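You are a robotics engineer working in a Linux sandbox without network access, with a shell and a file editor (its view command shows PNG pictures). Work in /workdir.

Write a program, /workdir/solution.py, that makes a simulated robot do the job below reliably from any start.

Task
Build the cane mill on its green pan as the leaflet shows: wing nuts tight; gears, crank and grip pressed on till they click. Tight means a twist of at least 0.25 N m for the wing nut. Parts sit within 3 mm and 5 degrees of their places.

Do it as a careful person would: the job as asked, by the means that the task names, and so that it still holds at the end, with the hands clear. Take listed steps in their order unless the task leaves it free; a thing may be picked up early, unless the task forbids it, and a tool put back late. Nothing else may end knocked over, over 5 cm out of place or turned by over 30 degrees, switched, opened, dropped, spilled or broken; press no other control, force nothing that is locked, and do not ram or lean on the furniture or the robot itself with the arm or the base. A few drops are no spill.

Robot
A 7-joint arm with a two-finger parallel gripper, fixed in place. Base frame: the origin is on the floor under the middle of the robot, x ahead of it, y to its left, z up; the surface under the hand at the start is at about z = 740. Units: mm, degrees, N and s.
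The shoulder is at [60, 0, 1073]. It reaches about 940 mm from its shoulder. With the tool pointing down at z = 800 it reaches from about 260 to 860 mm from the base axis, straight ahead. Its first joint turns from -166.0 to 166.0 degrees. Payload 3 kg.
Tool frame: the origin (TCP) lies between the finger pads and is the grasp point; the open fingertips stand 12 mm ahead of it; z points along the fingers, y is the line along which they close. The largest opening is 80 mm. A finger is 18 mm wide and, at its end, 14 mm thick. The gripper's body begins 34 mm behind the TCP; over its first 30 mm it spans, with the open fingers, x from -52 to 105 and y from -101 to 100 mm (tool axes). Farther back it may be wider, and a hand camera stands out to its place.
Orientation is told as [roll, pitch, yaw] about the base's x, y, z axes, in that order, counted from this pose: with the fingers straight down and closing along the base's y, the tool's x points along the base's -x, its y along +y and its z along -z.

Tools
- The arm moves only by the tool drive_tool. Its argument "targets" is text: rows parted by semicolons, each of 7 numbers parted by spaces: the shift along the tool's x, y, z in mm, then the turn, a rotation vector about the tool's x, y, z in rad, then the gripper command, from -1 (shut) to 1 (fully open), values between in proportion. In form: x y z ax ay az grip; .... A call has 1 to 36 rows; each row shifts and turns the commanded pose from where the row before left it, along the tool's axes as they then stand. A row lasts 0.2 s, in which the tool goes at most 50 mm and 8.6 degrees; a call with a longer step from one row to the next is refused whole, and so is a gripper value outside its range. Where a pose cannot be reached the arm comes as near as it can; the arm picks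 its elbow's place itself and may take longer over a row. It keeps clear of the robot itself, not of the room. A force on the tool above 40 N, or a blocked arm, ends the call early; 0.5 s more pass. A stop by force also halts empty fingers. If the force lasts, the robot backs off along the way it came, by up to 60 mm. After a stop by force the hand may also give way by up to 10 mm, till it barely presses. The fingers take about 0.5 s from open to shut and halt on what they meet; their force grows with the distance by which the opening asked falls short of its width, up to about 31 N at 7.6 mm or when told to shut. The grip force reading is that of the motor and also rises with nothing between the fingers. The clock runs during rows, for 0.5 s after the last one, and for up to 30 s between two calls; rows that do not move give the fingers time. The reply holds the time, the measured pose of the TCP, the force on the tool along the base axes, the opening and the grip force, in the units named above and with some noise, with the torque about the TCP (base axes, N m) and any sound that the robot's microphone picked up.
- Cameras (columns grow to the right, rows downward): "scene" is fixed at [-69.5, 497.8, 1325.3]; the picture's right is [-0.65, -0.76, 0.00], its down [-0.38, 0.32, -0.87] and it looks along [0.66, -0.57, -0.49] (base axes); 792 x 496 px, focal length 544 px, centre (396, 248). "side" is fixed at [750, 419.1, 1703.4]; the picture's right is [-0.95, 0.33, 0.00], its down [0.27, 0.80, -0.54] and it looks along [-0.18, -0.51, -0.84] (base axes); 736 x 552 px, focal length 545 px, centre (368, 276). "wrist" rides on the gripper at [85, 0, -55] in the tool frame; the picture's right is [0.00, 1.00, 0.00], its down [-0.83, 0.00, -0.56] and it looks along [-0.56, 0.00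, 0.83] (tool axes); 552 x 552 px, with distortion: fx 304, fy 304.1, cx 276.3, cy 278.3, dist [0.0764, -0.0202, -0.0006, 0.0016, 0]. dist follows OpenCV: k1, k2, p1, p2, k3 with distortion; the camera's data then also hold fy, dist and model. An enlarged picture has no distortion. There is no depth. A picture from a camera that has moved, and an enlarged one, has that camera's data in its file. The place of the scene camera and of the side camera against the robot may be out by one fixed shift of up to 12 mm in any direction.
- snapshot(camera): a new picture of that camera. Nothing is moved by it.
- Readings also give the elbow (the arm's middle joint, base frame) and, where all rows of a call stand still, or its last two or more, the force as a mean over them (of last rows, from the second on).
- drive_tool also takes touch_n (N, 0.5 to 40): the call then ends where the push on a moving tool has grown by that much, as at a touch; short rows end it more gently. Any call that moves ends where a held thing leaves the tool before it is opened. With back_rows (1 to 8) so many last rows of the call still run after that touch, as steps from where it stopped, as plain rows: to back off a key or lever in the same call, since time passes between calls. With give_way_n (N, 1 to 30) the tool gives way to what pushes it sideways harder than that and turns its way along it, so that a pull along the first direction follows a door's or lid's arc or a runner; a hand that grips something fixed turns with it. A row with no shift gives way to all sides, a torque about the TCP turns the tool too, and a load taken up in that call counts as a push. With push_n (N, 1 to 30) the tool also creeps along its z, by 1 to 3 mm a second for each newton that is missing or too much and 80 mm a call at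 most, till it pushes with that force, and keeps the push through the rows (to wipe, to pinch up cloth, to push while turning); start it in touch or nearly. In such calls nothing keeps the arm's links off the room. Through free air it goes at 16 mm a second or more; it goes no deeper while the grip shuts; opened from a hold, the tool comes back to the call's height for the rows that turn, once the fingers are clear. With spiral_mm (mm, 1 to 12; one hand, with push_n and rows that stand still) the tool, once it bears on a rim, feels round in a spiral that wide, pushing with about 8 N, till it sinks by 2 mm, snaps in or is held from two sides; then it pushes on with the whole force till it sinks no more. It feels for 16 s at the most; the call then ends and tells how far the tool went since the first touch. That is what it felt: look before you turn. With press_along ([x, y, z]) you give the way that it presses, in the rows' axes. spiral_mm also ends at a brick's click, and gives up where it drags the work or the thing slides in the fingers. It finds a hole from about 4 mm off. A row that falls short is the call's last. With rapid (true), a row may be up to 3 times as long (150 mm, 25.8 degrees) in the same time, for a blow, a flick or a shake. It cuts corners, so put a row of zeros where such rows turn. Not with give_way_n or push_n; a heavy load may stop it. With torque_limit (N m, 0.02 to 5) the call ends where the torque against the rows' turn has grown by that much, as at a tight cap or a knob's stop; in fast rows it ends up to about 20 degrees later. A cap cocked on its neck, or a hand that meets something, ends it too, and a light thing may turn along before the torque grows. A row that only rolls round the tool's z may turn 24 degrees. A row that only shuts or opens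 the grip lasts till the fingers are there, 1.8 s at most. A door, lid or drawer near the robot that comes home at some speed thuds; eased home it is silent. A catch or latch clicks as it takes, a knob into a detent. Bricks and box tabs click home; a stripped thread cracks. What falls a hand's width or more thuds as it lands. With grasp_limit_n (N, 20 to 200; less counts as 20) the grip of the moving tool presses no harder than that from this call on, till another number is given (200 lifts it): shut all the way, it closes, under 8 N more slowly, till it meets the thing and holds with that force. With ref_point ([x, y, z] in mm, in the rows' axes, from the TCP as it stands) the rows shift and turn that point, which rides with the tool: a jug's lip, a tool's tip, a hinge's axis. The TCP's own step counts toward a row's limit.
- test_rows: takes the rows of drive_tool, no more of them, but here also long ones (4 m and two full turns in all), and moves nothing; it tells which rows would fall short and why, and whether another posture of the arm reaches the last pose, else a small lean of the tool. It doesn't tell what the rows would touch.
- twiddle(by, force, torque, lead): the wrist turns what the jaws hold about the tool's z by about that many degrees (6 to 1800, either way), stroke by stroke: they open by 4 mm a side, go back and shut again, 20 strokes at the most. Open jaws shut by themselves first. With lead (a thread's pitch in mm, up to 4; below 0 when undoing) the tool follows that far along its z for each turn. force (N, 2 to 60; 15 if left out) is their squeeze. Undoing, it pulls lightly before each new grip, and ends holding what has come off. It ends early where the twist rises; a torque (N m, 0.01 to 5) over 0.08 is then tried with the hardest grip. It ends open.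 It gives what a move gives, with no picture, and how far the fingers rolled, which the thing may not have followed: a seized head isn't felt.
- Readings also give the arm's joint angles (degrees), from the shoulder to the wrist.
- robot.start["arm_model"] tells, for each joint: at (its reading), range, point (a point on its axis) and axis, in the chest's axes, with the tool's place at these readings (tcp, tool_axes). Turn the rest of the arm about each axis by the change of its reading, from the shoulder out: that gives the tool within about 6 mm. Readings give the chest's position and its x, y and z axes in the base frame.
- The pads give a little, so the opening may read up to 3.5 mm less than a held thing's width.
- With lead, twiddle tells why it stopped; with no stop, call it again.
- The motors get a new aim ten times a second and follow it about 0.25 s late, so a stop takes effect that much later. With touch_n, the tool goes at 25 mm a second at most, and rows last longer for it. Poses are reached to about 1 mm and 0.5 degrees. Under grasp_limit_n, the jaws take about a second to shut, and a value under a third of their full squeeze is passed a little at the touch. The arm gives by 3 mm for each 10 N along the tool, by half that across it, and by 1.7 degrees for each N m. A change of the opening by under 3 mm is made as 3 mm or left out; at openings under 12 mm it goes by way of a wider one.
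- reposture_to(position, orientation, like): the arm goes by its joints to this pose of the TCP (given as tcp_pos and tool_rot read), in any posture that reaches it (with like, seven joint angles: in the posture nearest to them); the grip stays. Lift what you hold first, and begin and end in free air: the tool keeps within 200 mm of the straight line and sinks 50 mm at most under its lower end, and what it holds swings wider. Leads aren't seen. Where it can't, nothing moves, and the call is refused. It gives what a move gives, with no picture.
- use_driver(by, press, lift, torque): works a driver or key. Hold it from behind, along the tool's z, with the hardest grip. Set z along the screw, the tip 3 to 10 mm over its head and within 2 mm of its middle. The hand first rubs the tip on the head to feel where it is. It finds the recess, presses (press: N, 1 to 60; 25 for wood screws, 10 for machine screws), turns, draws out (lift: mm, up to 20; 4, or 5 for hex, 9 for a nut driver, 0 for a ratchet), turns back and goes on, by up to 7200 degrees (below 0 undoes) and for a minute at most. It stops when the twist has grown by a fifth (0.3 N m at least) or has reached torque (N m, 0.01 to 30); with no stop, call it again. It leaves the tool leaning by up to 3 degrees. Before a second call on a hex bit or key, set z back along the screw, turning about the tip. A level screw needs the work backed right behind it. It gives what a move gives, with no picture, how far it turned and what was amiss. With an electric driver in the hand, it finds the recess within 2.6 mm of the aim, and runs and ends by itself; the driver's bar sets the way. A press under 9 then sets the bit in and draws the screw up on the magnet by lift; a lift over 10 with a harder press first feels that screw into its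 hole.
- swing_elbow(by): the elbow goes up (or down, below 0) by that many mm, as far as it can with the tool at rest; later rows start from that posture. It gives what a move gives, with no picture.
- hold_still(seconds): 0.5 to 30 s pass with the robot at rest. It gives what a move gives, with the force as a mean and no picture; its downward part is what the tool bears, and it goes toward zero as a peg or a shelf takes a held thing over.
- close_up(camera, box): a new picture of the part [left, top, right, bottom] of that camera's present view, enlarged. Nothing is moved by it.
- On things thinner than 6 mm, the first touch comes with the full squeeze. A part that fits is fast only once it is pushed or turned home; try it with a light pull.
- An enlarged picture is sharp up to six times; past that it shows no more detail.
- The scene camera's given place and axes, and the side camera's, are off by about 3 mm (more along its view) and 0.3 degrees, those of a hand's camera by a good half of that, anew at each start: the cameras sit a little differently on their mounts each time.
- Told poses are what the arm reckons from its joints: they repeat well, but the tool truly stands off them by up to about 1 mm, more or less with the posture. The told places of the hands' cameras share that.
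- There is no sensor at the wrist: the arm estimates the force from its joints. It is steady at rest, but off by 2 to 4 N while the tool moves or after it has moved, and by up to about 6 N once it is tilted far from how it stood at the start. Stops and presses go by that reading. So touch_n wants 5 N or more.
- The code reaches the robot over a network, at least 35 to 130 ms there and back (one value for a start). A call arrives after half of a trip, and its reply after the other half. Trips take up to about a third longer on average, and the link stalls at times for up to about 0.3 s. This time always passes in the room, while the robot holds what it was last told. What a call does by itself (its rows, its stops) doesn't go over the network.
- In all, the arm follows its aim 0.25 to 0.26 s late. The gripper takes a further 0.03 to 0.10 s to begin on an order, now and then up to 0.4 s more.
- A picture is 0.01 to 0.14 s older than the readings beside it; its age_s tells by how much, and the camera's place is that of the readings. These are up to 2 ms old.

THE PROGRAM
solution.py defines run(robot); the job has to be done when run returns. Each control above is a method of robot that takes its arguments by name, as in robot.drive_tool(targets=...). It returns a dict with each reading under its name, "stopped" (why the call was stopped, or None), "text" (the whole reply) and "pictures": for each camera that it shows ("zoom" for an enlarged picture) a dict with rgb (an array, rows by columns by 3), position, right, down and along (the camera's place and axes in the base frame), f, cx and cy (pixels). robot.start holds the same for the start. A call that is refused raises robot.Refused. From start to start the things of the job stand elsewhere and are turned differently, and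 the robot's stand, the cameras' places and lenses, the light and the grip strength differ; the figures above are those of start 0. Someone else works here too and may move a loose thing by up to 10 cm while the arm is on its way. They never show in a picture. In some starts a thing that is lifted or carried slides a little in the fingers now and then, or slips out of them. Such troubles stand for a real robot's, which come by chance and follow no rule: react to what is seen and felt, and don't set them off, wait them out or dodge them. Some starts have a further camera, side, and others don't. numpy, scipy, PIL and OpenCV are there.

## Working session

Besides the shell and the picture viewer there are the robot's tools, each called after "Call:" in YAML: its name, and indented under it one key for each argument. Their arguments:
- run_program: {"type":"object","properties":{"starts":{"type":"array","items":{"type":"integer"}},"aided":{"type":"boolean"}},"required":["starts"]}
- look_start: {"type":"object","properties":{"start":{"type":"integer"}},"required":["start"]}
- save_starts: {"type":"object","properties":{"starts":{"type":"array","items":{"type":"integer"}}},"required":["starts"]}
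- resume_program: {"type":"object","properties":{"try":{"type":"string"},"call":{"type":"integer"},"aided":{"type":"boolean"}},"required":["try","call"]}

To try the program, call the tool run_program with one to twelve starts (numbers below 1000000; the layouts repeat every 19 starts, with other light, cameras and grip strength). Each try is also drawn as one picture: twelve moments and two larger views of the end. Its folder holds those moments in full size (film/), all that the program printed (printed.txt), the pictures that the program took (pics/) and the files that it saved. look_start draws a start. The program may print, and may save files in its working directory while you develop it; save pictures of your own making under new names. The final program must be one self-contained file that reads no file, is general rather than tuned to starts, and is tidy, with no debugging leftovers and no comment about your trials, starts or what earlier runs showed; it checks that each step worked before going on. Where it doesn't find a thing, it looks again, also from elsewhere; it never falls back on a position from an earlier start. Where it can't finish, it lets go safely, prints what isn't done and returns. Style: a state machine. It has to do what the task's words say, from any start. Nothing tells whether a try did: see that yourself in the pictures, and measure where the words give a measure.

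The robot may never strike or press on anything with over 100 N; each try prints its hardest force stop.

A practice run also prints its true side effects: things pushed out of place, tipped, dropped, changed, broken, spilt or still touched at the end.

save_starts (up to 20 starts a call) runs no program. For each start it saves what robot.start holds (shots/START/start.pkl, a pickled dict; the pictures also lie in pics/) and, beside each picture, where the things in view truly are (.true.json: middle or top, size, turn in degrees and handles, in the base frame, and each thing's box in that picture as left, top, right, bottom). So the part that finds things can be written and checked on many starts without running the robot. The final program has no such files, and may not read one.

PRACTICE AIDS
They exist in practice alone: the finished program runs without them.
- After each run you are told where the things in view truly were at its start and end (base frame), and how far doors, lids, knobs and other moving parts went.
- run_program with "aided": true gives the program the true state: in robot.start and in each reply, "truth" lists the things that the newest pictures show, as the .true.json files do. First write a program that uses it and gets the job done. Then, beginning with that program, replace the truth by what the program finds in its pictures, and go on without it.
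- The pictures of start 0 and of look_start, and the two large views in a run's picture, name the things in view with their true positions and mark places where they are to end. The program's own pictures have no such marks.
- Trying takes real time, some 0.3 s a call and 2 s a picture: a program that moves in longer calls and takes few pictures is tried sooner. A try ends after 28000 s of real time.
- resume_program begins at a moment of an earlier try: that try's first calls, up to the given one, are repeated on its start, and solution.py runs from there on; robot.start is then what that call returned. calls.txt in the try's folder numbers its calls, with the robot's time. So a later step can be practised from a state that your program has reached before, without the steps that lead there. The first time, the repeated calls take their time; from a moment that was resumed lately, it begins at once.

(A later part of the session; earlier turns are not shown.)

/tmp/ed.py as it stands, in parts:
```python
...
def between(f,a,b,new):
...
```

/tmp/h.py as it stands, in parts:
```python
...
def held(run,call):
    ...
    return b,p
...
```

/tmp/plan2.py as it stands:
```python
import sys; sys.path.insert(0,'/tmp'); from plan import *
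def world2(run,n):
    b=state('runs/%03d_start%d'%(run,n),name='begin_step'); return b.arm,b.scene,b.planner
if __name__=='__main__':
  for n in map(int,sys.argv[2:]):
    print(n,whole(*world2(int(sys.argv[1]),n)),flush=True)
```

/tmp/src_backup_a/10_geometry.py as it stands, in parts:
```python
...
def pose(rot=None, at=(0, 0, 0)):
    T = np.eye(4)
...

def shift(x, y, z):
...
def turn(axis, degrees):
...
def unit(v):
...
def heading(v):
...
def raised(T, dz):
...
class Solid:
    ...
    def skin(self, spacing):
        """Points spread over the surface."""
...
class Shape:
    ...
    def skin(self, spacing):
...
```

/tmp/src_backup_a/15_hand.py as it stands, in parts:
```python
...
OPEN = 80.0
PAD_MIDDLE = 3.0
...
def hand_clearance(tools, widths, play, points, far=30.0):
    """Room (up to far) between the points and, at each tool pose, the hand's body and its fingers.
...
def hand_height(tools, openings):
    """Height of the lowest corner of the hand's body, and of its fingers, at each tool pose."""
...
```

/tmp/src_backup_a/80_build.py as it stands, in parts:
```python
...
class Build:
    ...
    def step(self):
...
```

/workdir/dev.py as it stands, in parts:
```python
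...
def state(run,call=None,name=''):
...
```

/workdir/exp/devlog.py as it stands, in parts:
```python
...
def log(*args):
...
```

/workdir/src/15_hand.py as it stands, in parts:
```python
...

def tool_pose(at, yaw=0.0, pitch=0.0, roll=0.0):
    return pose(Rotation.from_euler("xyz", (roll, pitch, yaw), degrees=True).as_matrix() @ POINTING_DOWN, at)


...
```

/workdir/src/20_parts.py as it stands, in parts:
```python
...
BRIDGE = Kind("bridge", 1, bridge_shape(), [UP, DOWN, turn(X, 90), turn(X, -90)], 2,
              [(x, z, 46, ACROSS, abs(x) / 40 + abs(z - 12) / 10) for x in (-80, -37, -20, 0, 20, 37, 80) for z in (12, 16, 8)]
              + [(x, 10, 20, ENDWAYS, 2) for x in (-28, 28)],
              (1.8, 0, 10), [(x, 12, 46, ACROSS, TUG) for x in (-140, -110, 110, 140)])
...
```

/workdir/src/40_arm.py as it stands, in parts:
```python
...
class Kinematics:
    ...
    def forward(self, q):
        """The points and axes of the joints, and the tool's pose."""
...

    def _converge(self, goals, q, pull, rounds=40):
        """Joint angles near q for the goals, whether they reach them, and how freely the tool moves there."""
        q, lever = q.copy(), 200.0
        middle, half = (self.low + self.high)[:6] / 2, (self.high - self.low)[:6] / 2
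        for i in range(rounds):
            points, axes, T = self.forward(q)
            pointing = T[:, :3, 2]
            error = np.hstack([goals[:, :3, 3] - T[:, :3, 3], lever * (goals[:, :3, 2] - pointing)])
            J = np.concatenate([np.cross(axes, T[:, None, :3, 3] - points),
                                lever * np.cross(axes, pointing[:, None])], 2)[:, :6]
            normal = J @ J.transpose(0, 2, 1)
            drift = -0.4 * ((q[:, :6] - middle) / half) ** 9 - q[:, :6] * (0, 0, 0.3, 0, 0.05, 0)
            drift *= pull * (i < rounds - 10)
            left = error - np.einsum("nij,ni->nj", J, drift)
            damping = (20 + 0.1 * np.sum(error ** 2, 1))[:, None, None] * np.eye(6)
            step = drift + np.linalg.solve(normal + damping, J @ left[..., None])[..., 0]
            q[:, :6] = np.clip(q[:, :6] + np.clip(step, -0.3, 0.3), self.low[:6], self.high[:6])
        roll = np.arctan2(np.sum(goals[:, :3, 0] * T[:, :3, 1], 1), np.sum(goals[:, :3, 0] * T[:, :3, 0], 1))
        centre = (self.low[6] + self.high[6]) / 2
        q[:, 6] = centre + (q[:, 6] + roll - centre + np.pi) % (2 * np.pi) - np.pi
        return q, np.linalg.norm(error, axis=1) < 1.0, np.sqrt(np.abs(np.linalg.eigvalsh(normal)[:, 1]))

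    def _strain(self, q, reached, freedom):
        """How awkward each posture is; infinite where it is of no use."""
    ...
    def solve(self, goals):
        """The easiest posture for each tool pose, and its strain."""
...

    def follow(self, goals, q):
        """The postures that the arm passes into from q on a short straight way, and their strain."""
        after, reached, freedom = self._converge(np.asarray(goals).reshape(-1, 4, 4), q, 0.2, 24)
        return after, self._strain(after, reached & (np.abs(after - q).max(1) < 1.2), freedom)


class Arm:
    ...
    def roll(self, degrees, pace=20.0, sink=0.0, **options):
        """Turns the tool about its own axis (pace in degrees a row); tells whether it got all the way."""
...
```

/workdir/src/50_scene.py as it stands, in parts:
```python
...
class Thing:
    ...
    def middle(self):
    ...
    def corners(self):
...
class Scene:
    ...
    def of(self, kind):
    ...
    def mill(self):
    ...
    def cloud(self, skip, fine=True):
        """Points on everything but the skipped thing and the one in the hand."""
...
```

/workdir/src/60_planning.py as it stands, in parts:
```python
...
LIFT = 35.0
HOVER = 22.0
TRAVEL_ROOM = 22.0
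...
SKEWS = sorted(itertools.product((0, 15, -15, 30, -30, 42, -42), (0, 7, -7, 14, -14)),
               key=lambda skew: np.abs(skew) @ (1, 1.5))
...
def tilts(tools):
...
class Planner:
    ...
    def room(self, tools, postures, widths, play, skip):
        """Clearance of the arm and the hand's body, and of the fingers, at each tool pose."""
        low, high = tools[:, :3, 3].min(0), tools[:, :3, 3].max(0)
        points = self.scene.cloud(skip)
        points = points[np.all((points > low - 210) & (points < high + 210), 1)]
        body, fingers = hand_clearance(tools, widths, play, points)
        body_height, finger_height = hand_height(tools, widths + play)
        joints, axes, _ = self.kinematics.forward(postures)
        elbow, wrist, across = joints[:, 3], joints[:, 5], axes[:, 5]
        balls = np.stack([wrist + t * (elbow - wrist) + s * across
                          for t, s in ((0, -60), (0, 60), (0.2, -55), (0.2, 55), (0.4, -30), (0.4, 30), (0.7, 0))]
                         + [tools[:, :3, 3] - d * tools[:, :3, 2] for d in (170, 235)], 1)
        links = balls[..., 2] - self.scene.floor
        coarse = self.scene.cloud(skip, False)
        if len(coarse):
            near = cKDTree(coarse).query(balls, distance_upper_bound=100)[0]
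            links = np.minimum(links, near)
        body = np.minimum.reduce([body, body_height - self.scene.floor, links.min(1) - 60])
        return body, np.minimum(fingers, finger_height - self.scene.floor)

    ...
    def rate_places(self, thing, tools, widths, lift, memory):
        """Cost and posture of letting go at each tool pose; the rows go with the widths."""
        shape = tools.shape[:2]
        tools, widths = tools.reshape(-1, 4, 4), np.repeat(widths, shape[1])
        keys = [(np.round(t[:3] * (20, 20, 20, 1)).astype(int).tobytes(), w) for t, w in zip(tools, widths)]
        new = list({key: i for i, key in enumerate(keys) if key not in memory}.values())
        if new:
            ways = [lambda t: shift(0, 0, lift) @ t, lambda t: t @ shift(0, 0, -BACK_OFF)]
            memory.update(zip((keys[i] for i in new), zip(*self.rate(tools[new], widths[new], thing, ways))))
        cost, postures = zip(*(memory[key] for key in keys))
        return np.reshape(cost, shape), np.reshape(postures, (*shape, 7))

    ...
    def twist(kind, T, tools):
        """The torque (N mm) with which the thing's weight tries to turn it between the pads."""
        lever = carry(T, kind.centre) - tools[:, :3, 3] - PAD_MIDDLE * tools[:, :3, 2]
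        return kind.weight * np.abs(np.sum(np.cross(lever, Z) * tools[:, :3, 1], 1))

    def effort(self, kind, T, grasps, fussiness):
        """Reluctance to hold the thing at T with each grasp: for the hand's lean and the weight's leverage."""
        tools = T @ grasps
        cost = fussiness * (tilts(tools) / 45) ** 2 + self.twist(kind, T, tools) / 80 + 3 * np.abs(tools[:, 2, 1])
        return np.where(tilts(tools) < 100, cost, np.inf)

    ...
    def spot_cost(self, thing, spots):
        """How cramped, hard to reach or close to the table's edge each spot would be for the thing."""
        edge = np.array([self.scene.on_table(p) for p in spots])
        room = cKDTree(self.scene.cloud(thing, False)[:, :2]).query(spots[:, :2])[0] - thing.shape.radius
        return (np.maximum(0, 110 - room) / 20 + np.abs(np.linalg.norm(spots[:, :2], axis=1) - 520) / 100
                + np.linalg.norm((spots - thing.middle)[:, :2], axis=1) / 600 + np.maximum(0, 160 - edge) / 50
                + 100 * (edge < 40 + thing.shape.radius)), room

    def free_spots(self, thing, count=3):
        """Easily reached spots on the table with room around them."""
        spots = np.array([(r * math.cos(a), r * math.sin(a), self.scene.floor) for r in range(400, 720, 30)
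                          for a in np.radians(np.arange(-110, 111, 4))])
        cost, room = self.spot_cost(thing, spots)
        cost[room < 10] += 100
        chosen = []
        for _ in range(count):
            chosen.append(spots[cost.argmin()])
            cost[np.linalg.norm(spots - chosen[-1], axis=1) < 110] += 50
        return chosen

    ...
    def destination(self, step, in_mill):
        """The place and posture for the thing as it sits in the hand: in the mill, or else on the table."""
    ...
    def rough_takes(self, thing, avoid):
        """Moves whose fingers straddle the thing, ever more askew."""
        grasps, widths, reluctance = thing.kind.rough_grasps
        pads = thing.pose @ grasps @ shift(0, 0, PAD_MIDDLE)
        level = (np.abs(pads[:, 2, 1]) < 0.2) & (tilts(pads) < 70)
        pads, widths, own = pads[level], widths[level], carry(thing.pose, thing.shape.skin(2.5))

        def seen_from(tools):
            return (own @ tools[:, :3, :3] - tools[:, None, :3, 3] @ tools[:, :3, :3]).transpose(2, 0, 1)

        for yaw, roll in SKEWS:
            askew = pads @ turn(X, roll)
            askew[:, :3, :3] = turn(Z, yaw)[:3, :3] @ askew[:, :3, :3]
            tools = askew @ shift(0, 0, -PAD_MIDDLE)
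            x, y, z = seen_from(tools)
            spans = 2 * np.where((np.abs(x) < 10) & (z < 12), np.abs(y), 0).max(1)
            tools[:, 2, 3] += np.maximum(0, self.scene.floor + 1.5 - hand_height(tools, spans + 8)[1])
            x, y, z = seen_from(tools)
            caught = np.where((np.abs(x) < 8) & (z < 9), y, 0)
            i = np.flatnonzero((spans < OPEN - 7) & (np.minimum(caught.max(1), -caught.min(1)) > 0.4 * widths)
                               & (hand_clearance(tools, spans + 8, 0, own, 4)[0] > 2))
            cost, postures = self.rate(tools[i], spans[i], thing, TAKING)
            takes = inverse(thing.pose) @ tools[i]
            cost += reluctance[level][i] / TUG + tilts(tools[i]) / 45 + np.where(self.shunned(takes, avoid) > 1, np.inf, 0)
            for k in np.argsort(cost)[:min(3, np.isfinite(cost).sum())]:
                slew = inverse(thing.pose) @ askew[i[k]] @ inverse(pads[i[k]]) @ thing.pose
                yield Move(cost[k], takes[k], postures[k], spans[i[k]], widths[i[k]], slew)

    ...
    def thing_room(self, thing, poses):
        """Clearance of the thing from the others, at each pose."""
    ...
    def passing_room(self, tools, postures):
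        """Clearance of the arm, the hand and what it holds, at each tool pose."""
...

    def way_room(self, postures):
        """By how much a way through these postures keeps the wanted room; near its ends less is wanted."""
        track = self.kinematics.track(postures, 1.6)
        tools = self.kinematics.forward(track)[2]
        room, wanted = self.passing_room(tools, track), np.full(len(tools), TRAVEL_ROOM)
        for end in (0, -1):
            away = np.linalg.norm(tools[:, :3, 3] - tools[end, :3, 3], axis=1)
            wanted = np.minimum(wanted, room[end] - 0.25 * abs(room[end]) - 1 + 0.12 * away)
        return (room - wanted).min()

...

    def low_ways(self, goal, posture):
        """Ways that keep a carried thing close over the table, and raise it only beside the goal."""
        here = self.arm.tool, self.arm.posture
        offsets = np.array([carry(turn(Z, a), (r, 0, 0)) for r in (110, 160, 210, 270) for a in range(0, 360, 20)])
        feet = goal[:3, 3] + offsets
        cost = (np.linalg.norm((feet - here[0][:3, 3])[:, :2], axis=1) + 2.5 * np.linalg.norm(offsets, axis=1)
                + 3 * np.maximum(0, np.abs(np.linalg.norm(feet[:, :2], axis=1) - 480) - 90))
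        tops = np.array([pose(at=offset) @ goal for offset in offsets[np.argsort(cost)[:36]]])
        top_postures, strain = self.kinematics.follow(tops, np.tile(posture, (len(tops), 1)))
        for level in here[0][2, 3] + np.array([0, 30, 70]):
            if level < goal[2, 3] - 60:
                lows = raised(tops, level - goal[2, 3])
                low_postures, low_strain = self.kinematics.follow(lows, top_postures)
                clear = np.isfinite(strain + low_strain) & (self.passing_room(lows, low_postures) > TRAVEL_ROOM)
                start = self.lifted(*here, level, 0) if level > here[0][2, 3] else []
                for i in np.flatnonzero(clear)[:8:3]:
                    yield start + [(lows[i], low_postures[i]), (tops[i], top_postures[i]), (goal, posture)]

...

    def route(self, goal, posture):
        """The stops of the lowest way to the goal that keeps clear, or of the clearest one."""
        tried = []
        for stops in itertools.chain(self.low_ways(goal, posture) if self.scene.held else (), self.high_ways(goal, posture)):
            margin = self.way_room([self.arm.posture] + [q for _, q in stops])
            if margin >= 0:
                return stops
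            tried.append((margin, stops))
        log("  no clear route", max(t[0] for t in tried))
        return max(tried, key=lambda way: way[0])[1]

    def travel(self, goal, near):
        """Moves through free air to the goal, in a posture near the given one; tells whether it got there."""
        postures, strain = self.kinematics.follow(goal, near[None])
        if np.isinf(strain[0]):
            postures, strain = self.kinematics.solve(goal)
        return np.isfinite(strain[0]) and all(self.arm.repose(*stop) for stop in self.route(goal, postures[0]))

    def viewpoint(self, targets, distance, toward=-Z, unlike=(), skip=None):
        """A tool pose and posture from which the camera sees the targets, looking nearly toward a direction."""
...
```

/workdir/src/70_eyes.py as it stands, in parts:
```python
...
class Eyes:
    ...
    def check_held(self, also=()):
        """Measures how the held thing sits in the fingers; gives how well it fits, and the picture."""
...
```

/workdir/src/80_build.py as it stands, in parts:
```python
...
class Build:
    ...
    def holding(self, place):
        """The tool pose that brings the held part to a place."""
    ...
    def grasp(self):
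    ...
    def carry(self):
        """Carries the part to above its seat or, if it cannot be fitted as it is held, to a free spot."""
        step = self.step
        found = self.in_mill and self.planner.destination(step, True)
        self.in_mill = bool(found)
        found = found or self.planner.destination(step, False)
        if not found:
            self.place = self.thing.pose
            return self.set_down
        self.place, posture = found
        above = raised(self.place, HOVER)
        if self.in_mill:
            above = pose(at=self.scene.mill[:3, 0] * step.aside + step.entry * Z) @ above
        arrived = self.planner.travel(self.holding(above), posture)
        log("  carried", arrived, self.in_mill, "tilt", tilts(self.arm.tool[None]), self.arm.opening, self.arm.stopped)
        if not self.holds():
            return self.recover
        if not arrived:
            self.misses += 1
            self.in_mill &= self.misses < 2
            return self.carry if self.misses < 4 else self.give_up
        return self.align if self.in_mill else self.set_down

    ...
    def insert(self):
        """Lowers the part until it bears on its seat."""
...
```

View /workdir/tmp/a.png

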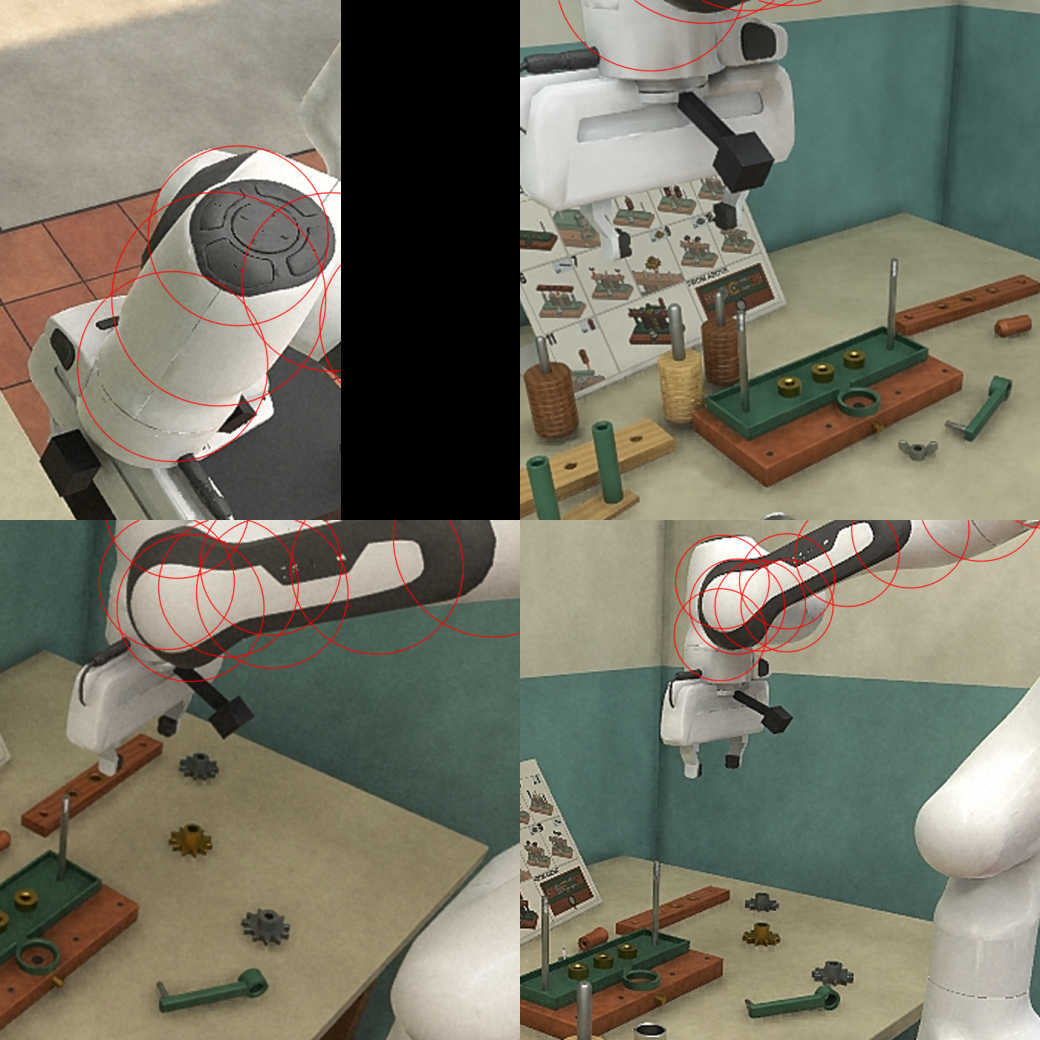

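```bash
cd /workdir && cat > /tmp/e1.py <<'E'
import sys; sys.path.insert(0,'/tmp'); from ed import *
sub(15,'''

def tool_pose(''','''
# Balls around the forearm and the wrist: (distance back along the forearm, offset along the wrist's axis, radius).
FOREARM = np.array([(0, -15, 58), (0, 45, 55), (0, 95, 56), (65, 85, 54), (130, 60, 58), (190, 25, 64), (260, 0, 66)])


def tool_pose(''')
between(60,"        elbow, wrist, across = joints","        return body, np.minimum(fingers",'''        balls = np.stack([joints[:, 5] - back * axes[:, 4] + aside * axes[:, 5] for back, aside, _ in FOREARM]
                         + [tools[:, :3, 3] - back * tools[:, :3, 2] for back in (170, 235)], 1)
        links = balls[..., 2] - self.scene.floor
        coarse = self.scene.cloud(skip, False)
        if len(coarse):
            links = np.minimum(links, cKDTree(coarse).query(balls, distance_upper_bound=100)[0])
        links -= np.r_[FOREARM[:, 2], 60, 60]
        body = np.minimum.reduce([body, body_height - self.scene.floor, links.min(1)])
''')
between(60,'''        """The torque (N mm) with which''',"    def effort(",'''        """The torque (N mm) with which the thing's weight tries to turn it between the pads; infinite if it would roll."""
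        torque = kind.weight * np.cross(carry(T, kind.centre) - tools[:, :3, 3] - PAD_MIDDLE * tools[:, :3, 2], Z)
        return np.where(np.abs(torque @ T[:3, 2]) < 78, np.abs(np.sum(torque * tools[:, :3, 1], 1)), np.inf)

''')
sub(60,"(np.abs(x) < 8) & (z < 9), y, 0)","(np.abs(x) < 8) & (z < 5), y, 0)")
between(60,"    def way_room(","    def low_ways(",'''    def tightest(self, stops):
        """By how much a way keeps the wanted room (less near its ends), and on which leg, in which posture, least so."""
        postures = [self.arm.posture] + [posture for _, posture in stops]
        legs = [self.kinematics.track(leg, 1.6) for leg in zip(postures, postures[1:])]
        track = np.vstack(legs)
        tools = self.kinematics.forward(track)[2]
        room, wanted = self.passing_room(tools, track), np.full(len(tools), TRAVEL_ROOM)
        for end in (0, -1):
            away = np.linalg.norm(tools[:, :3, 3] - tools[end, :3, 3], axis=1)
            wanted = np.minimum(wanted, room[end] - 0.25 * abs(room[end]) - 1 + 0.12 * away)
        worst = (room - wanted).argmin()
        leg = np.searchsorted(np.cumsum([len(leg) for leg in legs]), worst, "right")
        return (room - wanted)[worst], leg, (tools[worst], track[worst])

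    def bent(self, stops, bends):
        """The way with its tightest passage moved up and toward the robot, by the best of the bends."""
        _, leg, (tool, posture) = self.tightest(stops)
        ways = [stops[:leg] + self.lifted(tool, posture, tool[2, 3] + up, inward) + stops[leg:] for up, inward in bends]
        return max(ways, key=lambda way: self.tightest(way)[0])

    def lifted(self, tool, posture, level, inward):
        """The pose raised to the level and drawn toward the robot, farther if it is out of reach."""
        toward = unit(tool[:3, 3] * (-1, -1, 0))
        poses = np.array([pose(at=toward * (inward + more) + Z * max(0, level - tool[2, 3])) @ tool
                          for more in (0, 30, 60, 120, 200)])
        postures, strain = self.kinematics.follow(poses, np.tile(posture, (len(poses), 1)), 2.4)
        usable = np.flatnonzero(np.isfinite(strain))
        return [(poses[usable[0]], postures[usable[0]])] if len(usable) else []

''')
between(60,"    def route(","    def travel(",'''    def route(self, goal, posture):
        """The stops of the lowest way to the goal that keeps clear, or of the clearest one."""
        choices = [(self.low_ways, ((0, 70), (0, 140), (40, 0), (40, 100)))] * bool(self.scene.held)
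        for ways, bends in choices + [(self.high_ways, ((60, 0), (130, 0), (60, 120), (0, -80)))]:
            tried = []
            for stops in ways(goal, posture):
                tried.append((self.tightest(stops)[0], stops))
                if tried[-1][0] >= 0:
                    return stops
            for _, stops in sorted(tried, key=lambda way: -way[0])[:3]:
                for _ in range(2):
                    stops = self.bent(stops, bends)
                    tried.append((self.tightest(stops)[0], stops))
                    if tried[-1][0] >= 0:
                        return stops
        log("  no clear route", max(t[0] for t in tried))
        return max(tried, key=lambda way: way[0])[1]

''')
sub(40,"    def follow(self, goals, q):","    def follow(self, goals, q, leap=1.2):")
sub(40,"np.abs(after - q).max(1) < 1.2)","np.abs(after - q).max(1) < leap)")
E
python3 /tmp/e1.py; cat > /tmp/r1.py <<'E'
import sys; sys.path.insert(0,'/tmp'); from c import *
def show(run,call):
    b=state(run,call,'carry'); pl=b.planner; step=b.step
    d=pl.destination(step,b.in_mill)
    if d is None: print(call,'NODEST'); return
    place,posture=d
    above=raised(place,HOVER)
    if b.in_mill: above=pose(at=b.scene.mill[:3,0]*step.aside+step.entry*Z)@above
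    goal=b.holding(above); q=pl.kinematics.follow(goal,posture[None])[0][0]
    t=time.time(); stops=pl.route(goal,q); t=time.time()-t
    tr=pl.kinematics.track([b.arm.posture]+[q for _,q in stops],1.6); T=pl.kinematics.forward(tr)[2]
    low=(T@b.scene.in_hand)[:,2,:3]@b.scene.held.shape.corners.T; low=low.min(1)+(T@b.scene.in_hand)[:,2,3]-740
    ds=np.linalg.norm(np.diff(T[:,:3,3],axis=0),axis=1)
    print(call,step.kind.name,round(pl.tightest(stops)[0],1),len(stops),'len',ds.sum().round(),'above 100:',ds[low[1:]>100].sum().round(),'max',low.max().round(),'%.1fs'%t)
if __name__=='__main__':
    for run in sys.argv[1:]:
        for f in sorted(glob.glob(run+'/states/*carry.pkl')): show(run,int(f.split('/')[-1][:4]))
E
python3 /tmp/r1.py runs/022_start14 runs/022_start10
```

```text
103 grip 4.7 3 len 1442.0 above 100: 1303.0 max 235.0 1.0s
142 strainer 4.3 3 len 334.0 above 100: 0.0 max 88.0 0.2s
172 drive roller 6.6 3 len 683.0 above 100: 588.0 max 308.0 1.2s
197 side roller 6.5 3 len 1634.0 above 100: 1484.0 max 223.0 0.8s
216 side roller 3.1 3 len 923.0 above 100: 825.0 max 286.0 1.1s
239 side roller 3.4 4 len 929.0 above 100: 819.0 max 267.0 1.8s
266 sleeve 1.4 3 len 399.0 above 100: 263.0 max 200.0 0.1s
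291 sleeve 4.6 5 len 758.0 above 100: 705.0 max 205.0 2.1s
329 bridge 0.3 5 len 768.0 above 100: 432.0 max 232.0 2.4s
353 wing nut 5.9 3 len 442.0 above 100: 316.0 max 213.0 0.3s
461 wing nut 3.7 4 len 594.0 above 100: 317.0 max 209.0 0.9s
570 brass gear 2.2 3 len 556.0 above 100: 351.0 max 234.0 0.2s
602 steel gear 2.7 6 len 840.0 above 100: 357.0 max 217.0 7.4s
635 steel gear 3.8 2 len 320.0 above 100: 264.0 max 209.0 11.3s
662 crank 6.5 3 len 728.0 above 100: 579.0 max 232.0 0.6s
681 crank 5.4 3 len 583.0 above 100: 294.0 max 236.0 0.2s
709 grip 2.4 5 len 1010.0 above 100: 366.0 max 262.0 3.4s
730 grip 7.3 5 len 961.0 above 100: 365.0 max 262.0 2.8s
69 wing nut 4.6 3 len 802.0 above 100: 661.0 max 262.0 0.5s
92 grip 6.5 3 len 772.0 above 100: 634.0 max 267.0 0.6s
115 strainer 4.8 3 len 597.0 above 100: 495.0 max 232.0 0.4s
138 drive roller 6.6 3 len 178.0 above 100: 0.0 max 90.0 0.1s
163 side roller 1.3 3 len 585.0 above 100: 484.0 max 187.0 0.6s
192 side roller 6.5 3 len 1425.0 above 100: 1286.0 max 222.0 0.7s
212 side roller 2.1 3 len 934.0 above 100: 833.0 max 282.0 0.8s
217 side roller 1.6 1 len 8.0 above 100: 0.0 max 77.0 0.0s
240 sleeve 2.2 3 len 483.0 above 100: 264.0 max 203.0 0.1s
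265 sleeve 3.8 4 len 788.0 above 100: 738.0 max 202.0 0.9s
289 bridge 0.1 5 len 601.0 above 100: 542.0 max 231.0 2.5s
313 wing nut 3.2 3 len 420.0 above 100: 263.0 max 200.0 0.2s
318 NODEST
336 NODEST
359 wing nut 5.9 3 len 552.0 above 100: 375.0 max 217.0 0.2s
466 wing nut 0.4 3 len 785.0 above 100: 720.0 max 308.0 7.5s
585 brass gear 0.5 3 len 554.0 above 100: 407.0 max 231.0 0.2s
616 steel gear 4.3 5 len 871.0 above 100: 813.0 max 217.0 2.3s
645 steel gear 6.5 3 len 491.0 above 100: 0.0 max 80.0 0.2s
664 steel gear 5.3 3 len 522.0 above 100: 323.0 max 208.0 0.2s
692 crank 4.3 3 len 719.0 above 100: 563.0 max 233.0 1.0s
711 crank 1.8 3 len 599.0 above 100: 296.0 max 236.0 0.2s
740 grip 2.3 4 len 461.0 above 100: 314.0 max 255.0 0.3s
```

```bash
cd /workdir && cat > /tmp/e1.py <<'E'
import sys; sys.path.insert(0,'/tmp'); from ed import *
sub(60,'''        for level in here[0][2, 3] + np.array([0, 30, 70]):
            if level < goal[2, 3] - 60:
''','''        for level in here[0][2, 3] + np.array([0, 30, 70]):
            start = self.lifted(*here, level, 0) if level > here[0][2, 3] else []
            if level > goal[2, 3] - 60:
                yield start + (self.lifted(goal, posture, level, 0) if level > goal[2, 3] + 10 else []) + [(goal, posture)]
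            else:
''')
sub(60,'''                start = self.lifted(*here, level, 0) if level > here[0][2, 3] else []
                for i in''','''                for i in''')
sub(60,"((0, 70), (0, 140), (40, 0), (40, 100)))]","((0, 70), (0, 140), (40, 0), (30, 210)))]")
sub(60,"                for _ in range(2):\n                    stops = self.bent","                for _ in range(3):\n                    stops = self.bent")
sub(60,'''                + np.linalg.norm((spots - thing.middle)[:, :2], axis=1) / 600 + np.maximum(0, 160 - edge) / 50
                + 100 * (edge < 40 + thing.shape.radius)), room
''','''                + sum(np.linalg.norm((spots - end)[:, :2], axis=1) for end in (thing.middle, self.scene.mill[:3, 3])) / 350
                + np.maximum(0, 160 - edge) / 50 + 100 * (edge < 40 + thing.shape.radius)), room
''')
sub(60,"def free_spots(self, thing, count=3):","def free_spots(self, thing, count=4):")
between(80,"        found = self.in_mill and self.planner.destination(step, True)","        self.place, posture = found",'''        found = self.in_mill and self.misses < 2 and self.planner.destination(step, True)
        self.in_mill = bool(found)
        found = found or self.misses < 4 and self.planner.destination(step, False)
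        if not found:
            self.place = self.thing.pose
            return self.set_down
''')
between(80,"            self.misses += 1\n            self.in_mill &= self.misses < 2","        return self.align if self.in_mill else self.set_down",'''            self.misses += 1
            self.eyes.check_held()
            return self.carry
''')
E
python3 /tmp/e1.py; grep -n "misses" src/80_build.py
```

```text
20:        self.misses, self.fast, self.jolted = 0, False, False
218:        self.misses = 0
237:        found = self.in_mill and self.misses < 2 and self.planner.destination(step, True)
239:        found = found or self.misses < 4 and self.planner.destination(step, False)
252:            self.misses += 1
316:        self.misses += 1
317:        if self.misses in (2, 4):
324:        self.in_mill = self.misses < 5
343:        self.misses = 0
359:                self.misses += 1
360:                return self.choose if self.misses > 2 else self.tamp if step.shoulder else self.thread
```

```bash
cd /workdir && cat > /tmp/e1.py <<'E'
import sys; sys.path.insert(0,'/tmp'); from ed import *
sub(80,"self.misses, self.fast, self.jolted = 0, False, False","self.misses, self.stalls, self.fast, self.jolted = 0, 0, False, False")
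sub(80,"        self.eyes.check_held()\n        self.misses = 0\n","        self.eyes.check_held()\n        self.misses = self.stalls = 0\n")
sub(80,"self.in_mill and self.misses < 2 and","self.in_mill and self.stalls < 2 and")
sub(80,"found or self.misses < 4 and","found or self.stalls < 4 and")
sub(80,"            self.misses += 1\n            self.eyes.check_held()\n","            self.stalls += 1\n            self.eyes.check_held()\n")
E
python3 /tmp/e1.py; python3 /tmp/r1.py runs/022_start14 2>&1 | head -8; python3 /tmp/plan2.py 19 11 10 14 1 4 9 12 15 17
```

```text
103 grip 4.7 3 len 1442.0 above 100: 1303.0 max 235.0 12.5s
142 strainer 3.6 3 len 374.0 above 100: 275.0 max 110.0 0.2s
172 drive roller 6.6 3 len 683.0 above 100: 588.0 max 308.0 1.1s
197 side roller 1.6 6 len 1458.0 above 100: 1291.0 max 156.0 3.2s
216 side roller 3.1 3 len 923.0 above 100: 825.0 max 286.0 1.0s
239 side roller 3.4 4 len 929.0 above 100: 819.0 max 267.0 8.8s
266 sleeve 1.4 3 len 399.0 above 100: 263.0 max 200.0 0.1s
291 sleeve 4.6 5 len 758.0 above 100: 705.0 max 205.0 2.1s
11 EARLY bridge NOMOVE1; EARLY crank HAUL(tilt 4, closing z 0.00, slew 42, at [48.  3.  6.], span 34, by None 4s)2.2(5,83,w12)>; 35s; bridge NOMOVE1; grip 4.9(43,45,w29) 55s
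10 EARLY grip 8.2(2,2,w29)>; 3s; drive roller NOMOVE0; side roller 11.3(23,23,w54)>3.8(45,45,w12); wing nut NOMOVE0; steel gear 7.5(52,53,w26)>0.0(0,0,w26); crank 7.9(30,30,w30)>1.0(0,0,w30); grip 4.7(43,45,w29) 23s
14 2s; drive roller 4.5(45,45,w16); side roller 4.5(30,60,w12); bridge 4.3(15,15,w46); crank 8.0(3,45,w30)>1.0(0,0,w30); grip 15.7(45,45,w58)>4.6(43,45,w29) 17s
1 2s; wing nut 4.9(15,15,w48); crank 6.5(45,45,w30); grip 4.7(43,45,w29) 9s
4 2s; grip 4.8(43,45,w29) 11s
9 2s; side roller 9.0(15,15,w54)>3.7(45,45,w12); crank 11.7(34,54,w22)>1.0(0,0,w30); grip 7.9(2,2,w29)>4.5(43,45,w29) 21s
12 2s; side roller 11.1(15,15,w54)>3.9(45,45,w12); sleeve NOMOVE0; crank 7.6(8,38,w30)>1.0(0,0,w30); grip 8.5(17,17,w29)>4.9(43,45,w29) 18s
15 2s; bridge 4.1(0,0,w46); crank 8.1(38,53,w30); grip 6.4(35,53,w26) 10s
17 2s; side roller 7.2(22,75,w12); side roller 10.9(23,23,w54)>3.7(45,45,w12); crank 7.8(15,30,w30)>1.0(0,0,w30); grip 9.0(25,24,w29)>4.7(43,45,w29) 22s
```

```bash
cd /workdir && git status 2>/dev/null | head -3; grep -n "stalls" src/80_build.py; cat /tmp/d2.py; cat > /tmp/d3.py <<'E'
import sys; sys.path.insert(0,'/tmp'); from plan2 import *
arm,sc,pl=world2(19,11)
for t in sc.things: print(t.kind.name,t.middle.round(),round(heading(t.pose[:,0])),t.pose[2,:3].round(2))
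E
python3 /tmp/d3.py; ls runs/022_start11 runs/022_start11/film
```

```text
20:        self.misses, self.stalls, self.fast, self.jolted = 0, 0, False, False
218:        self.misses = self.stalls = 0
237:        found = self.in_mill and self.stalls < 2 and self.planner.destination(step, True)
239:        found = found or self.stalls < 4 and self.planner.destination(step, False)
252:            self.stalls += 1
import sys; sys.path.insert(0,'/tmp'); from plan2 import *
def why(n,kind,near):
    arm,sc,pl=world2(19,n); steps=leaflet_steps()
    for st in steps:
        if st.kind is kind: break
        l=sc.loose(st.kind)
        if l: l[0].pose=sc.mill@st.seat; l[0].fitted=True
    th=min(sc.loose(kind),key=lambda t:np.linalg.norm(t.middle[:2]-near))
    g,w,rel=kind.grasps; tools=th.pose@g
    body,fing=hand_height(tools,w+8); a=(body>sc.floor+3)&(fing>sc.floor+.7)&(tilts(tools)<100)
    tools,w=tools[a],w[a]; q,s=arm.kinematics.solve(tools); r=np.isfinite(s)
    up=np.isfinite(arm.kinematics.follow(shift(0,0,LIFT)@tools,q)[1]); back=np.isfinite(arm.kinematics.follow(tools@shift(0,0,-70),q)[1])
    b,f=pl.room(tools,q,w,8,th); c=(b>3)&(f>.7)
    print(n,kind.name,th.middle.round(),'r',np.linalg.norm(th.middle[:2]).round(),'floor ok',a.sum(),'reach',r.sum(),'+up',(r&up).sum(),'+back',(r&up&back).sum(),'clear',c.sum(),'both',(c&r).sum(),(c&r&up&back).sum(),'best body',b[r&(f>.7)].max(initial=-99).round(1),'fing',f[r&(b>3)].max(initial=-99).round(1))
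    i=np.flatnonzero(c&r&up&back)[:6]; print('   ',[(int(tilts(tools)[k]),int(w[k])) for k in i])
base [711. -48. 828.] -90 [0. 0. 1.]
leaflet [1028.  -45.  870.] -90 [-0.01  0.    1.  ]
sleeve [720. 344. 787.] -59 [-0.  0.  1.]
side roller [548. 323. 810.] -10 [0. 0. 1.]
drive roller [534. -31. 822.] -1 [0. 0. 1.]
brass gear [ 509. -132.  754.] 19 [-0.  0.  1.]
wing nut [564. 100. 751.] 63 [-0. -0.  1.]
wing nut [634. 188. 751.] 83 [-0. -0.  1.]
grip [ 623. -486.  754.] 79 [-1.    0.    0.04]
steel gear [ 516. -459.  752.] 8 [ 0. -0.  1.]
sleeve [722. 270. 793.] -18 [-0.  0.  1.]
strainer [581. 207. 756.] -20 [0. 0. 1.]
bridge [ 832. -427.  749.] 87 [ 0. -0.  1.]
side roller [898. 321. 810.] 178 [0. 0. 1.]
steel gear [ 701. -320.  752.] 32 [0. 0. 1.]
roller rack [795. 282. 749.] -90 [-0.  0.  1.]
peg board [722. 308. 753.] -94 [ 0. -0.  1.]
crank [ 868. -104.  752.] 71 [-0.05  1.   -0.  ]
runs/022_start11:
calls.txt
film
film.png
log.txt
pics
printed.txt
replies.txt
solution.py
states
truth.pkl

runs/022_start11/film:
00_0s.png
01_13s.png
02_25s.png
03_46s.png
04_58s.png
05_70s.png
06_108s.png
07_122s.png
08_147s.png
09_175s.png
10_195s.png
11_213s.png
```

```bash
cd /workdir && cat > /tmp/d3.py <<'E'
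import sys; sys.path.insert(0,'/tmp'); from plan2 import *
arm,sc,pl=world2(19,11)
thing=sc.of(BRIDGE)[0]; self=pl
grasps, widths, reluctance = thing.kind.rough_grasps
pads = thing.pose @ grasps @ shift(0, 0, PAD_MIDDLE)
level = (np.abs(pads[:, 2, 1]) < 0.2) & (tilts(pads) < 70)
pads, widths, own = pads[level], widths[level], carry(thing.pose, thing.shape.skin(2.5))
def seen_from(tools):
    return (own @ tools[:, :3, :3] - tools[:, None, :3, 3] @ tools[:, :3, :3]).transpose(2, 0, 1)
for yaw, roll in SKEWS:
    askew = pads @ turn(X, roll)
    askew[:, :3, :3] = turn(Z, yaw)[:3, :3] @ askew[:, :3, :3]
    tools = askew @ shift(0, 0, -PAD_MIDDLE)
    x, y, z = seen_from(tools)
    spans = 2 * np.where((np.abs(x) < 10) & (z < 12), np.abs(y), 0).max(1)
    tools[:, 2, 3] += np.maximum(0, self.scene.floor + 1.5 - hand_height(tools, spans + 8)[1])
    x, y, z = seen_from(tools)
    caught = np.where((np.abs(x) < 8) & (z < 5), y, 0)
    a=(spans < OPEN - 7); b=(np.minimum(caught.max(1), -caught.min(1)) > 0.4 * widths); c=(hand_clearance(tools, spans + 8, 0, own, 4)[0] > 2)
    q,s=arm.kinematics.solve(tools); r=np.isfinite(s)
    up=np.isfinite(arm.kinematics.follow(shift(0,0,LIFT)@tools,q)[1]); back=np.isfinite(arm.kinematics.follow(tools@shift(0,0,-70),q)[1])
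    bo,f=pl.room(tools,q,spans,8,thing)
    ok=a&b&c
    if (r&a).any(): print(yaw,roll,'span',a.sum(),'caught',ok.sum(),'reach',(ok&r).sum(),(ok&r&up&back).sum(),'body',np.sort(bo[ok&r&up&back])[-3:].round(),'fing',np.sort(f[ok&r&up&back])[-3:].round(1), 'reach w/o caught',(a&r).sum())
E
python3 /tmp/d3.py
```

```text
0 7 span 398 caught 394 reach 11 11 body [-35. -35. -30.] fing [1.5 1.5 1.5] reach w/o caught 11
0 -7 span 398 caught 394 reach 11 9 body [-36. -35. -35.] fing [1.5 1.5 1.5] reach w/o caught 11
15 0 span 398 caught 396 reach 24 24 body [-34. -29. -26.] fing [4.7 4.7 4.8] reach w/o caught 24
0 14 span 398 caught 40 reach 7 7 body [-23. -22. -22.] fing [1.5 1.5 1.5] reach w/o caught 26
0 -14 span 398 caught 40 reach 10 5 body [-19. -19. -19.] fing [1.5 1.5 1.5] reach w/o caught 30
15 7 span 398 caught 396 reach 20 20 body [-18. -18. -13.] fing [1.5 1.5 1.5] reach w/o caught 20
15 -7 span 398 caught 398 reach 25 23 body [-14. -14. -13.] fing [1.5 1.5 1.5] reach w/o caught 25
30 0 span 388 caught 388 reach 30 29 body [-15. -14. -11.] fing [4.8 5.  5. ] reach w/o caught 30
15 14 span 398 caught 35 reach 5 5 body [-33. -28. -27.] fing [1.5 1.5 1.5] reach w/o caught 31
15 -14 span 398 caught 32 reach 5 3 body [-47. -34. -34.] fing [1.5 1.5 1.5] reach w/o caught 29
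-15 14 span 398 caught 32 reach 1 1 body [-34.] fing [1.5] reach w/o caught 14
-15 -14 span 398 caught 35 reach 1 0 body [] fing [] reach w/o caught 16
30 7 span 380 caught 378 reach 33 32 body [-9. -3. -3.] fing [1.5 1.5 1.5] reach w/o caught 34
30 -7 span 380 caught 380 reach 25 24 body [-12. -10.  -9.] fing [1.5 1.5 1.5] reach w/o caught 25
-30 7 span 380 caught 380 reach 1 1 body [7.] fing [1.5] reach w/o caught 1
-30 -7 span 380 caught 378 reach 3 3 body [ 7. 20. 21.] fing [1.5 1.5 1.5] reach w/o caught 3
30 14 span 298 caught 16 reach 4 4 body [-46. -44. -38.] fing [1.5 1.5 1.5] reach w/o caught 14
30 -14 span 348 caught 11 reach 5 5 body [-38. -36. -34.] fing [1.5 1.5 1.5] reach w/o caught 14
-30 14 span 348 caught 14 reach 0 0 body [] fing [] reach w/o caught 8
-30 -14 span 298 caught 19 reach 0 0 body [] fing [] reach w/o caught 9
42 -7 span 4 caught 4 reach 2 2 body [-35. -34.] fing [1.5 1.5] reach w/o caught 2
42 14 span 10 caught 8 reach 3 2 body [-39. -31.] fing [1.5 1.5] reach w/o caught 4
42 -14 span 10 caught 8 reach 4 4 body [-37. -37. -31.] fing [1.5 1.5 1.5] reach w/o caught 5
```

```bash
cd /workdir && cat > /tmp/e1.py <<'E'
import sys; sys.path.insert(0,'/tmp'); from ed import *
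sub(40,"    def _converge(self, goals, q, pull, rounds=40):","    def _converge(self, goals, q, pull, rounds=40, swivel=0.0):")
sub(40," - q[:, :6] * (0, 0, 0.3, 0, 0.05, 0)\n"," - q[:, :6] * (0, 0, 0.3, 0, 0.05, 0)\n            drift[:, 2] += 0.3 * swivel\n")
E
python3 /tmp/e1.py; cat >> /tmp/d3.py <<'E'
    if (ok&r).any() and abs(roll)<10:
      for sw in (-1.5,-0.8,0.8,1.5):
        i=np.flatnonzero(ok&r)
        q2,re,fr=arm.kinematics._converge(tools[i],q[i],1.0,40,sw); s2=arm.kinematics._strain(q2,re,fr); k=np.isfinite(s2)
        if k.any():
          bo,f=pl.room(tools[i][k],q2[k],spans[i][k],8,thing); j=bo.argmax()
          print('      swivel',sw,k.sum(),'body',np.sort(bo)[-3:].round(),np.degrees(q2[k][j]).round(), np.degrees(q[i][k][j]).round(),tilts(tools[i][k])[j].round())
E
python3 /tmp/d3.py | head -50
```

```text
0 7 span 398 caught 394 reach 11 11 body [-35. -35. -30.] fing [1.5 1.5 1.5] reach w/o caught 11
      swivel -1.5 9 body [-36. -35. -25.] [   1.   92.  -62.   36.   57.   59. -115.] [-17.  79.  -2.  39. -13.  52. -99.] 17.0
      swivel -0.8 11 body [-34. -31. -29.] [  -1.   82.  -37.   44.   20.   49. -105.] [-15.  77.  -4.  44. -21.  49. -92.] 24.0
      swivel 0.8 10 body [-32. -31. -28.] [-19.  88.  26.  35. -96.  70. -63.] [ -7.  86. -10.  36. -60.  60. -65.] 60.0
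      swivel 1.5 10 body [-32. -30. -28.] [-36.  91.  61.  34. -82.  66. -88.] [-17.  79.  -2.  39. -13.  52. -99.] 17.0
0 -7 span 398 caught 394 reach 11 9 body [-36. -35. -35.] fing [1.5 1.5 1.5] reach w/o caught 11
      swivel -1.5 9 body [-36. -35. -25.] [  1.  92. -62.  36.  57.  59.  65.] [-17.  79.  -2.  39. -13.  52.  81.] 17.0
      swivel -0.8 11 body [-37. -31. -29.] [ -1.  82. -37.  44.  19.  49.  75.] [-15.  77.  -4.  44. -21.  49.  88.] 24.0
      swivel 0.8 9 body [-41. -32. -31.] [-30.  83.  32.  36. -52.  58.  90.] [-17.  79.  -2.  39. -13.  52.  81.] 17.0
      swivel 1.5 10 body [-40. -32. -28.] [-36.  91.  61.  34. -82.  66.  92.] [-17.  79.  -2.  39. -13.  52.  81.] 17.0
15 0 span 398 caught 396 reach 24 24 body [-34. -29. -26.] fing [4.7 4.7 4.8] reach w/o caught 24
      swivel -1.5 22 body [-38. -34. -34.] [  2.  93. -62.  35.  48.  58.  56.] [-15.  81.  -4.  37. -20.  53.  73.] 22.0
      swivel -0.8 24 body [-36. -30. -30.] [ -3.  85. -37.  37.  19.  53.  62.] [-15.  81.  -4.  37. -20.  53.  73.] 22.0
      swivel 0.8 22 body [-33. -29. -26.] [-29.  85.  28.  38. -84.  55.  97.] [-15.  82.  -9.  40. -46.  45.  92.] 45.0
      swivel 1.5 21 body [-33. -29. -26.] [ -36.   91.   54.   38. -111.   64.   96.] [-15.  82.  -9.  40. -46.  45.  92.] 45.0
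0 14 span 398 caught 40 reach 7 7 body [-23. -22. -22.] fing [1.5 1.5 1.5] reach w/o caught 26
0 -14 span 398 caught 40 reach 10 5 body [-19. -19. -19.] fing [1.5 1.5 1.5] reach w/o caught 30
15 7 span 398 caught 396 reach 20 20 body [-18. -18. -13.] fing [1.5 1.5 1.5] reach w/o caught 20
      swivel -1.5 18 body [-29. -28. -25.] [  16.   89.  -57.   62.   26.   26. -111.] [-11.  71. -10.  60. -54.  33. -75.] 45.0
      swivel -0.8 20 body [-25. -22. -18.] [  -8.   85.  -34.   34.   36.   57. -130.] [ -20.   80.   -0.   36.   -3.   54. -121.] 10.0
      swivel 0.8 19 body [-15. -13.  -9.] [-34.  77.  30.  53. -82.  47. -81.] [-15.  73.  -8.  56. -41.  32. -89.] 38.0
      swivel 1.5 19 body [-15. -12.  -9.] [ -44.   87.   56.   53. -108.   58.  -82.] [-15.  73.  -8.  56. -41.  32. -89.] 38.0
15 -7 span 398 caught 398 reach 25 23 body [-14. -14. -13.] fing [1.5 1.5 1.5] reach w/o caught 25
      swivel -1.5 23 body [-29. -28. -27.] [ 16.  89. -57.  62.  26.  27.  69.] [ -9.  72. -13.  60. -51.  32. 104.] 45.0
      swivel -0.8 25 body [-26. -25. -18.] [ -8.  85. -34.  34.  36.  57.  50.] [-20.  80.  -0.  36.  -3.  54.  59.] 10.0
      swivel 0.8 23 body [-11. -11. -11.] [-35.  80.  29.  47. -80.  46.  95.] [-18.  76.  -8.  51. -38.  33.  87.] 38.0
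      swivel 1.5 24 body [-11. -11. -11.] [ -44.   88.   56.   48. -106.   56.   94.] [-18.  76.  -8.  51. -38.  33.  87.] 38.0
30 0 span 388 caught 388 reach 30 29 body [-15. -14. -11.] fing [4.8 5.  5. ] reach w/o caught 30
      swivel -1.5 28 body [-28. -25. -25.] [  15.   88.  -56.   60.   43.   29. -137.] [-13.  71.  -9.  61. -41.  29. -98.] 37.0
      swivel -0.8 28 body [-22. -18. -18.] [   5.   78.  -37.   63.    8.   24. -121.] [-13.  71.  -9.  61. -41.  29. -98.] 37.0
      swivel 0.8 28 body [-14. -14. -11.] [-36.  79.  29.  49. -80.  43.  83.] [-18.  75.  -8.  52. -37.  30.  74.] 37.0
      swivel 1.5 28 body [-13. -13. -11.] [ -45.   88.   56.   49. -106.   54.   82.] [-18.  75.  -8.  52. -37.  30.  74.] 37.0
15 14 span 398 caught 35 reach 5 5 body [-33. -28. -27.] fing [1.5 1.5 1.5] reach w/o caught 31
15 -14 span 398 caught 32 reach 5 3 body [-47. -34. -34.] fing [1.5 1.5 1.5] reach w/o caught 29
-15 14 span 398 caught 32 reach 1 1 body [-34.] fing [1.5] reach w/o caught 14
-15 -14 span 398 caught 35 reach 1 0 body [] fing [] reach w/o caught 16
30 7 span 380 caught 378 reach 33 32 body [-9. -3. -3.] fing [1.5 1.5 1.5] reach w/o caught 34
      swivel -1.5 31 body [-25. -23. -12.] [  -3.   92.  -62.   33.   69.   64. -151.] [ -20.   79.    0.   38.    0.   52. -138.] 10.0
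      swivel -0.8 33 body [-20. -20. -13.] [  -8.   84.  -34.   35.   39.   57. -148.] [ -20.   79.    0.   38.    0.   52. -138.] 10.0
      swivel 0.8 31 body [10. 10. 14.] [ -38.   84.   30.   40.  -61.   38. -118.] [ -24.   80.   -4.   44.  -18.   29. -130.] 31.0
      swivel 1.5 30 body [14. 14. 19.] [ -45.   92.   57.   38.  -90.   46. -116.] [ -24.   80.   -4.   44.  -18.   29. -130.] 31.0
30 -7 span 380 caught 380 reach 25 24 body [-12. -10.  -9.] fing [1.5 1.5 1.5] reach w/o caught 25
      swivel -1.5 25 body [-26. -23. -12.] [ -3.  92. -62.  33.  69.  64.  29.] [-20.  79.   0.  38.   0.  52.  42.] 10.0
      swivel -0.8 25 body [-26. -21. -13.] [ -8.  84. -34.  35.  39.  57.  32.] [-20.  79.   0.  38.   0.  52.  42.] 10.0
      swivel 0.8 24 body [0. 5. 5.] [-39.  79.  30.  51. -67.  37.  72.] [-21.  74.  -5.  55. -21.  25.  57.] 31.0
      swivel 1.5 24 body [0. 5. 5.] [-49.  88.  57.  50. -96.  48.  74.] [-21.  74.  -5.  55. -21.  25.  57.] 31.0
-30 7 span 380 caught 380 reach 1 1 body [7.] fing [1.5] reach w/o caught 1
      swivel 0.8 1 body [-0.] [-34.  86.  36.  32. -24.  57. -78.] [-24.  82.   3.  33.  13.  56. -86.] 17.0
-30 -7 span 380 caught 378 reach 3 3 body [ 7. 20. 21.] fing [1.5 1.5 1.5] reach w/o caught 3
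      swivel -1.5 2 body [20. 21.] [ -9.  92. -59.  33.  96.  71.  76.] [-27.  81.   6.  37.  29.  55.  82.] 31.0
```

```bash
cd /workdir && cat > /tmp/e1.py <<'E'
import sys; sys.path.insert(0,'/tmp'); from ed import *
sub(40,"    def _converge(self, goals, q, pull, rounds=40, swivel=0.0):","    def _converge(self, goals, q, pull, rounds=40):")
sub(40,"            drift[:, 2] += 0.3 * swivel\n","")
E
python3 /tmp/e1.py; cat > /tmp/d3.py <<'E'
import sys; sys.path.insert(0,'/tmp'); from plan2 import *
arm,sc,pl=world2(19,11)
thing=sc.of(BRIDGE)[0]; self=pl
rays = np.array([[pose(at=carry(turn(Z, a), r * X)) for r in range(0, 140, 15)] for a in range(0, 360, 20)])
shifts = rays.reshape(-1, 4, 4)
for move in self.rough_takes(thing, []):
    tool, slewed = thing.pose @ move.grasp, thing.pose @ move.slew
    postures, strain = self.kinematics.follow(shifts @ tool, np.tile(move.posture, (len(shifts), 1)))
    body, fingers = self.room(shifts @ tool, postures, np.full(len(shifts), move.span), 8, thing)
    tr=self.thing_room(thing, shifts @ slewed)
    print(move.grasp[:3,3].round(),tilts(tool[None]).round(),carry(slewed,thing.shape.middle).round(),'room',tr[0])
    f=lambda m:np.minimum.accumulate(m.reshape(18,-1),1).sum(1)
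    print('  reach',f(np.isfinite(strain)),'\n  body ',f(body>3),'\n  thing',f(tr>4))
E
python3 /tmp/d3.py
```

```text
[140.   1.  21.] [17.] [ 759. -402.  749.] room 18.054152
  reach [ 1  1  1  1 10 10 10 10 10 10 10 10 10  1  1  1  1  1] 
  body  [ 1  1  1  1  2  1  2  2  3 10 10 10 10 10 10  6  4  1] 
  thing [10  7  8 10  6  4  2  2  2  2  2  4 10 10 10 10 10 10]
[139.   1.  21.] [24.] [ 757. -401.  749.] room 15.0254
  reach [ 1  1  1  2 10 10 10 10 10 10 10 10 10  1  1  1  1  1] 
  body  [ 5  1  2  2  2  2  2  2  4 10 10 10 10 10  2  1  1  1] 
  thing [10  7  8 10  6  3  2  2  1  2  2  3 10 10 10 10 10 10]
[139.   1.  21.] [31.] [ 756. -400.  749.] room 12.353197
  reach [ 1  1  1  3 10 10 10 10 10 10 10 10  9  1  1  1  1  1] 
  body  [ 6  6  4  2  2  2  2  3  5 10 10 10 10 10  8  6 10  9] 
  thing [10  7  8 10  5  3  2  1  1  1  1  2 10 10 10 10 10 10]
[140.   1.  21.] [17.] [ 759. -402.  749.] room 18.054152
  reach [ 1  1  1  1 10 10 10 10 10 10 10 10 10  1  1  1  1  1] 
  body  [ 3  3  1  1  2  1  2  2  3 10 10 10 10  3 10  1  4  1] 
  thing [10  7  8 10  6  4  2  2  2  2  2  4 10 10 10 10 10 10]
```

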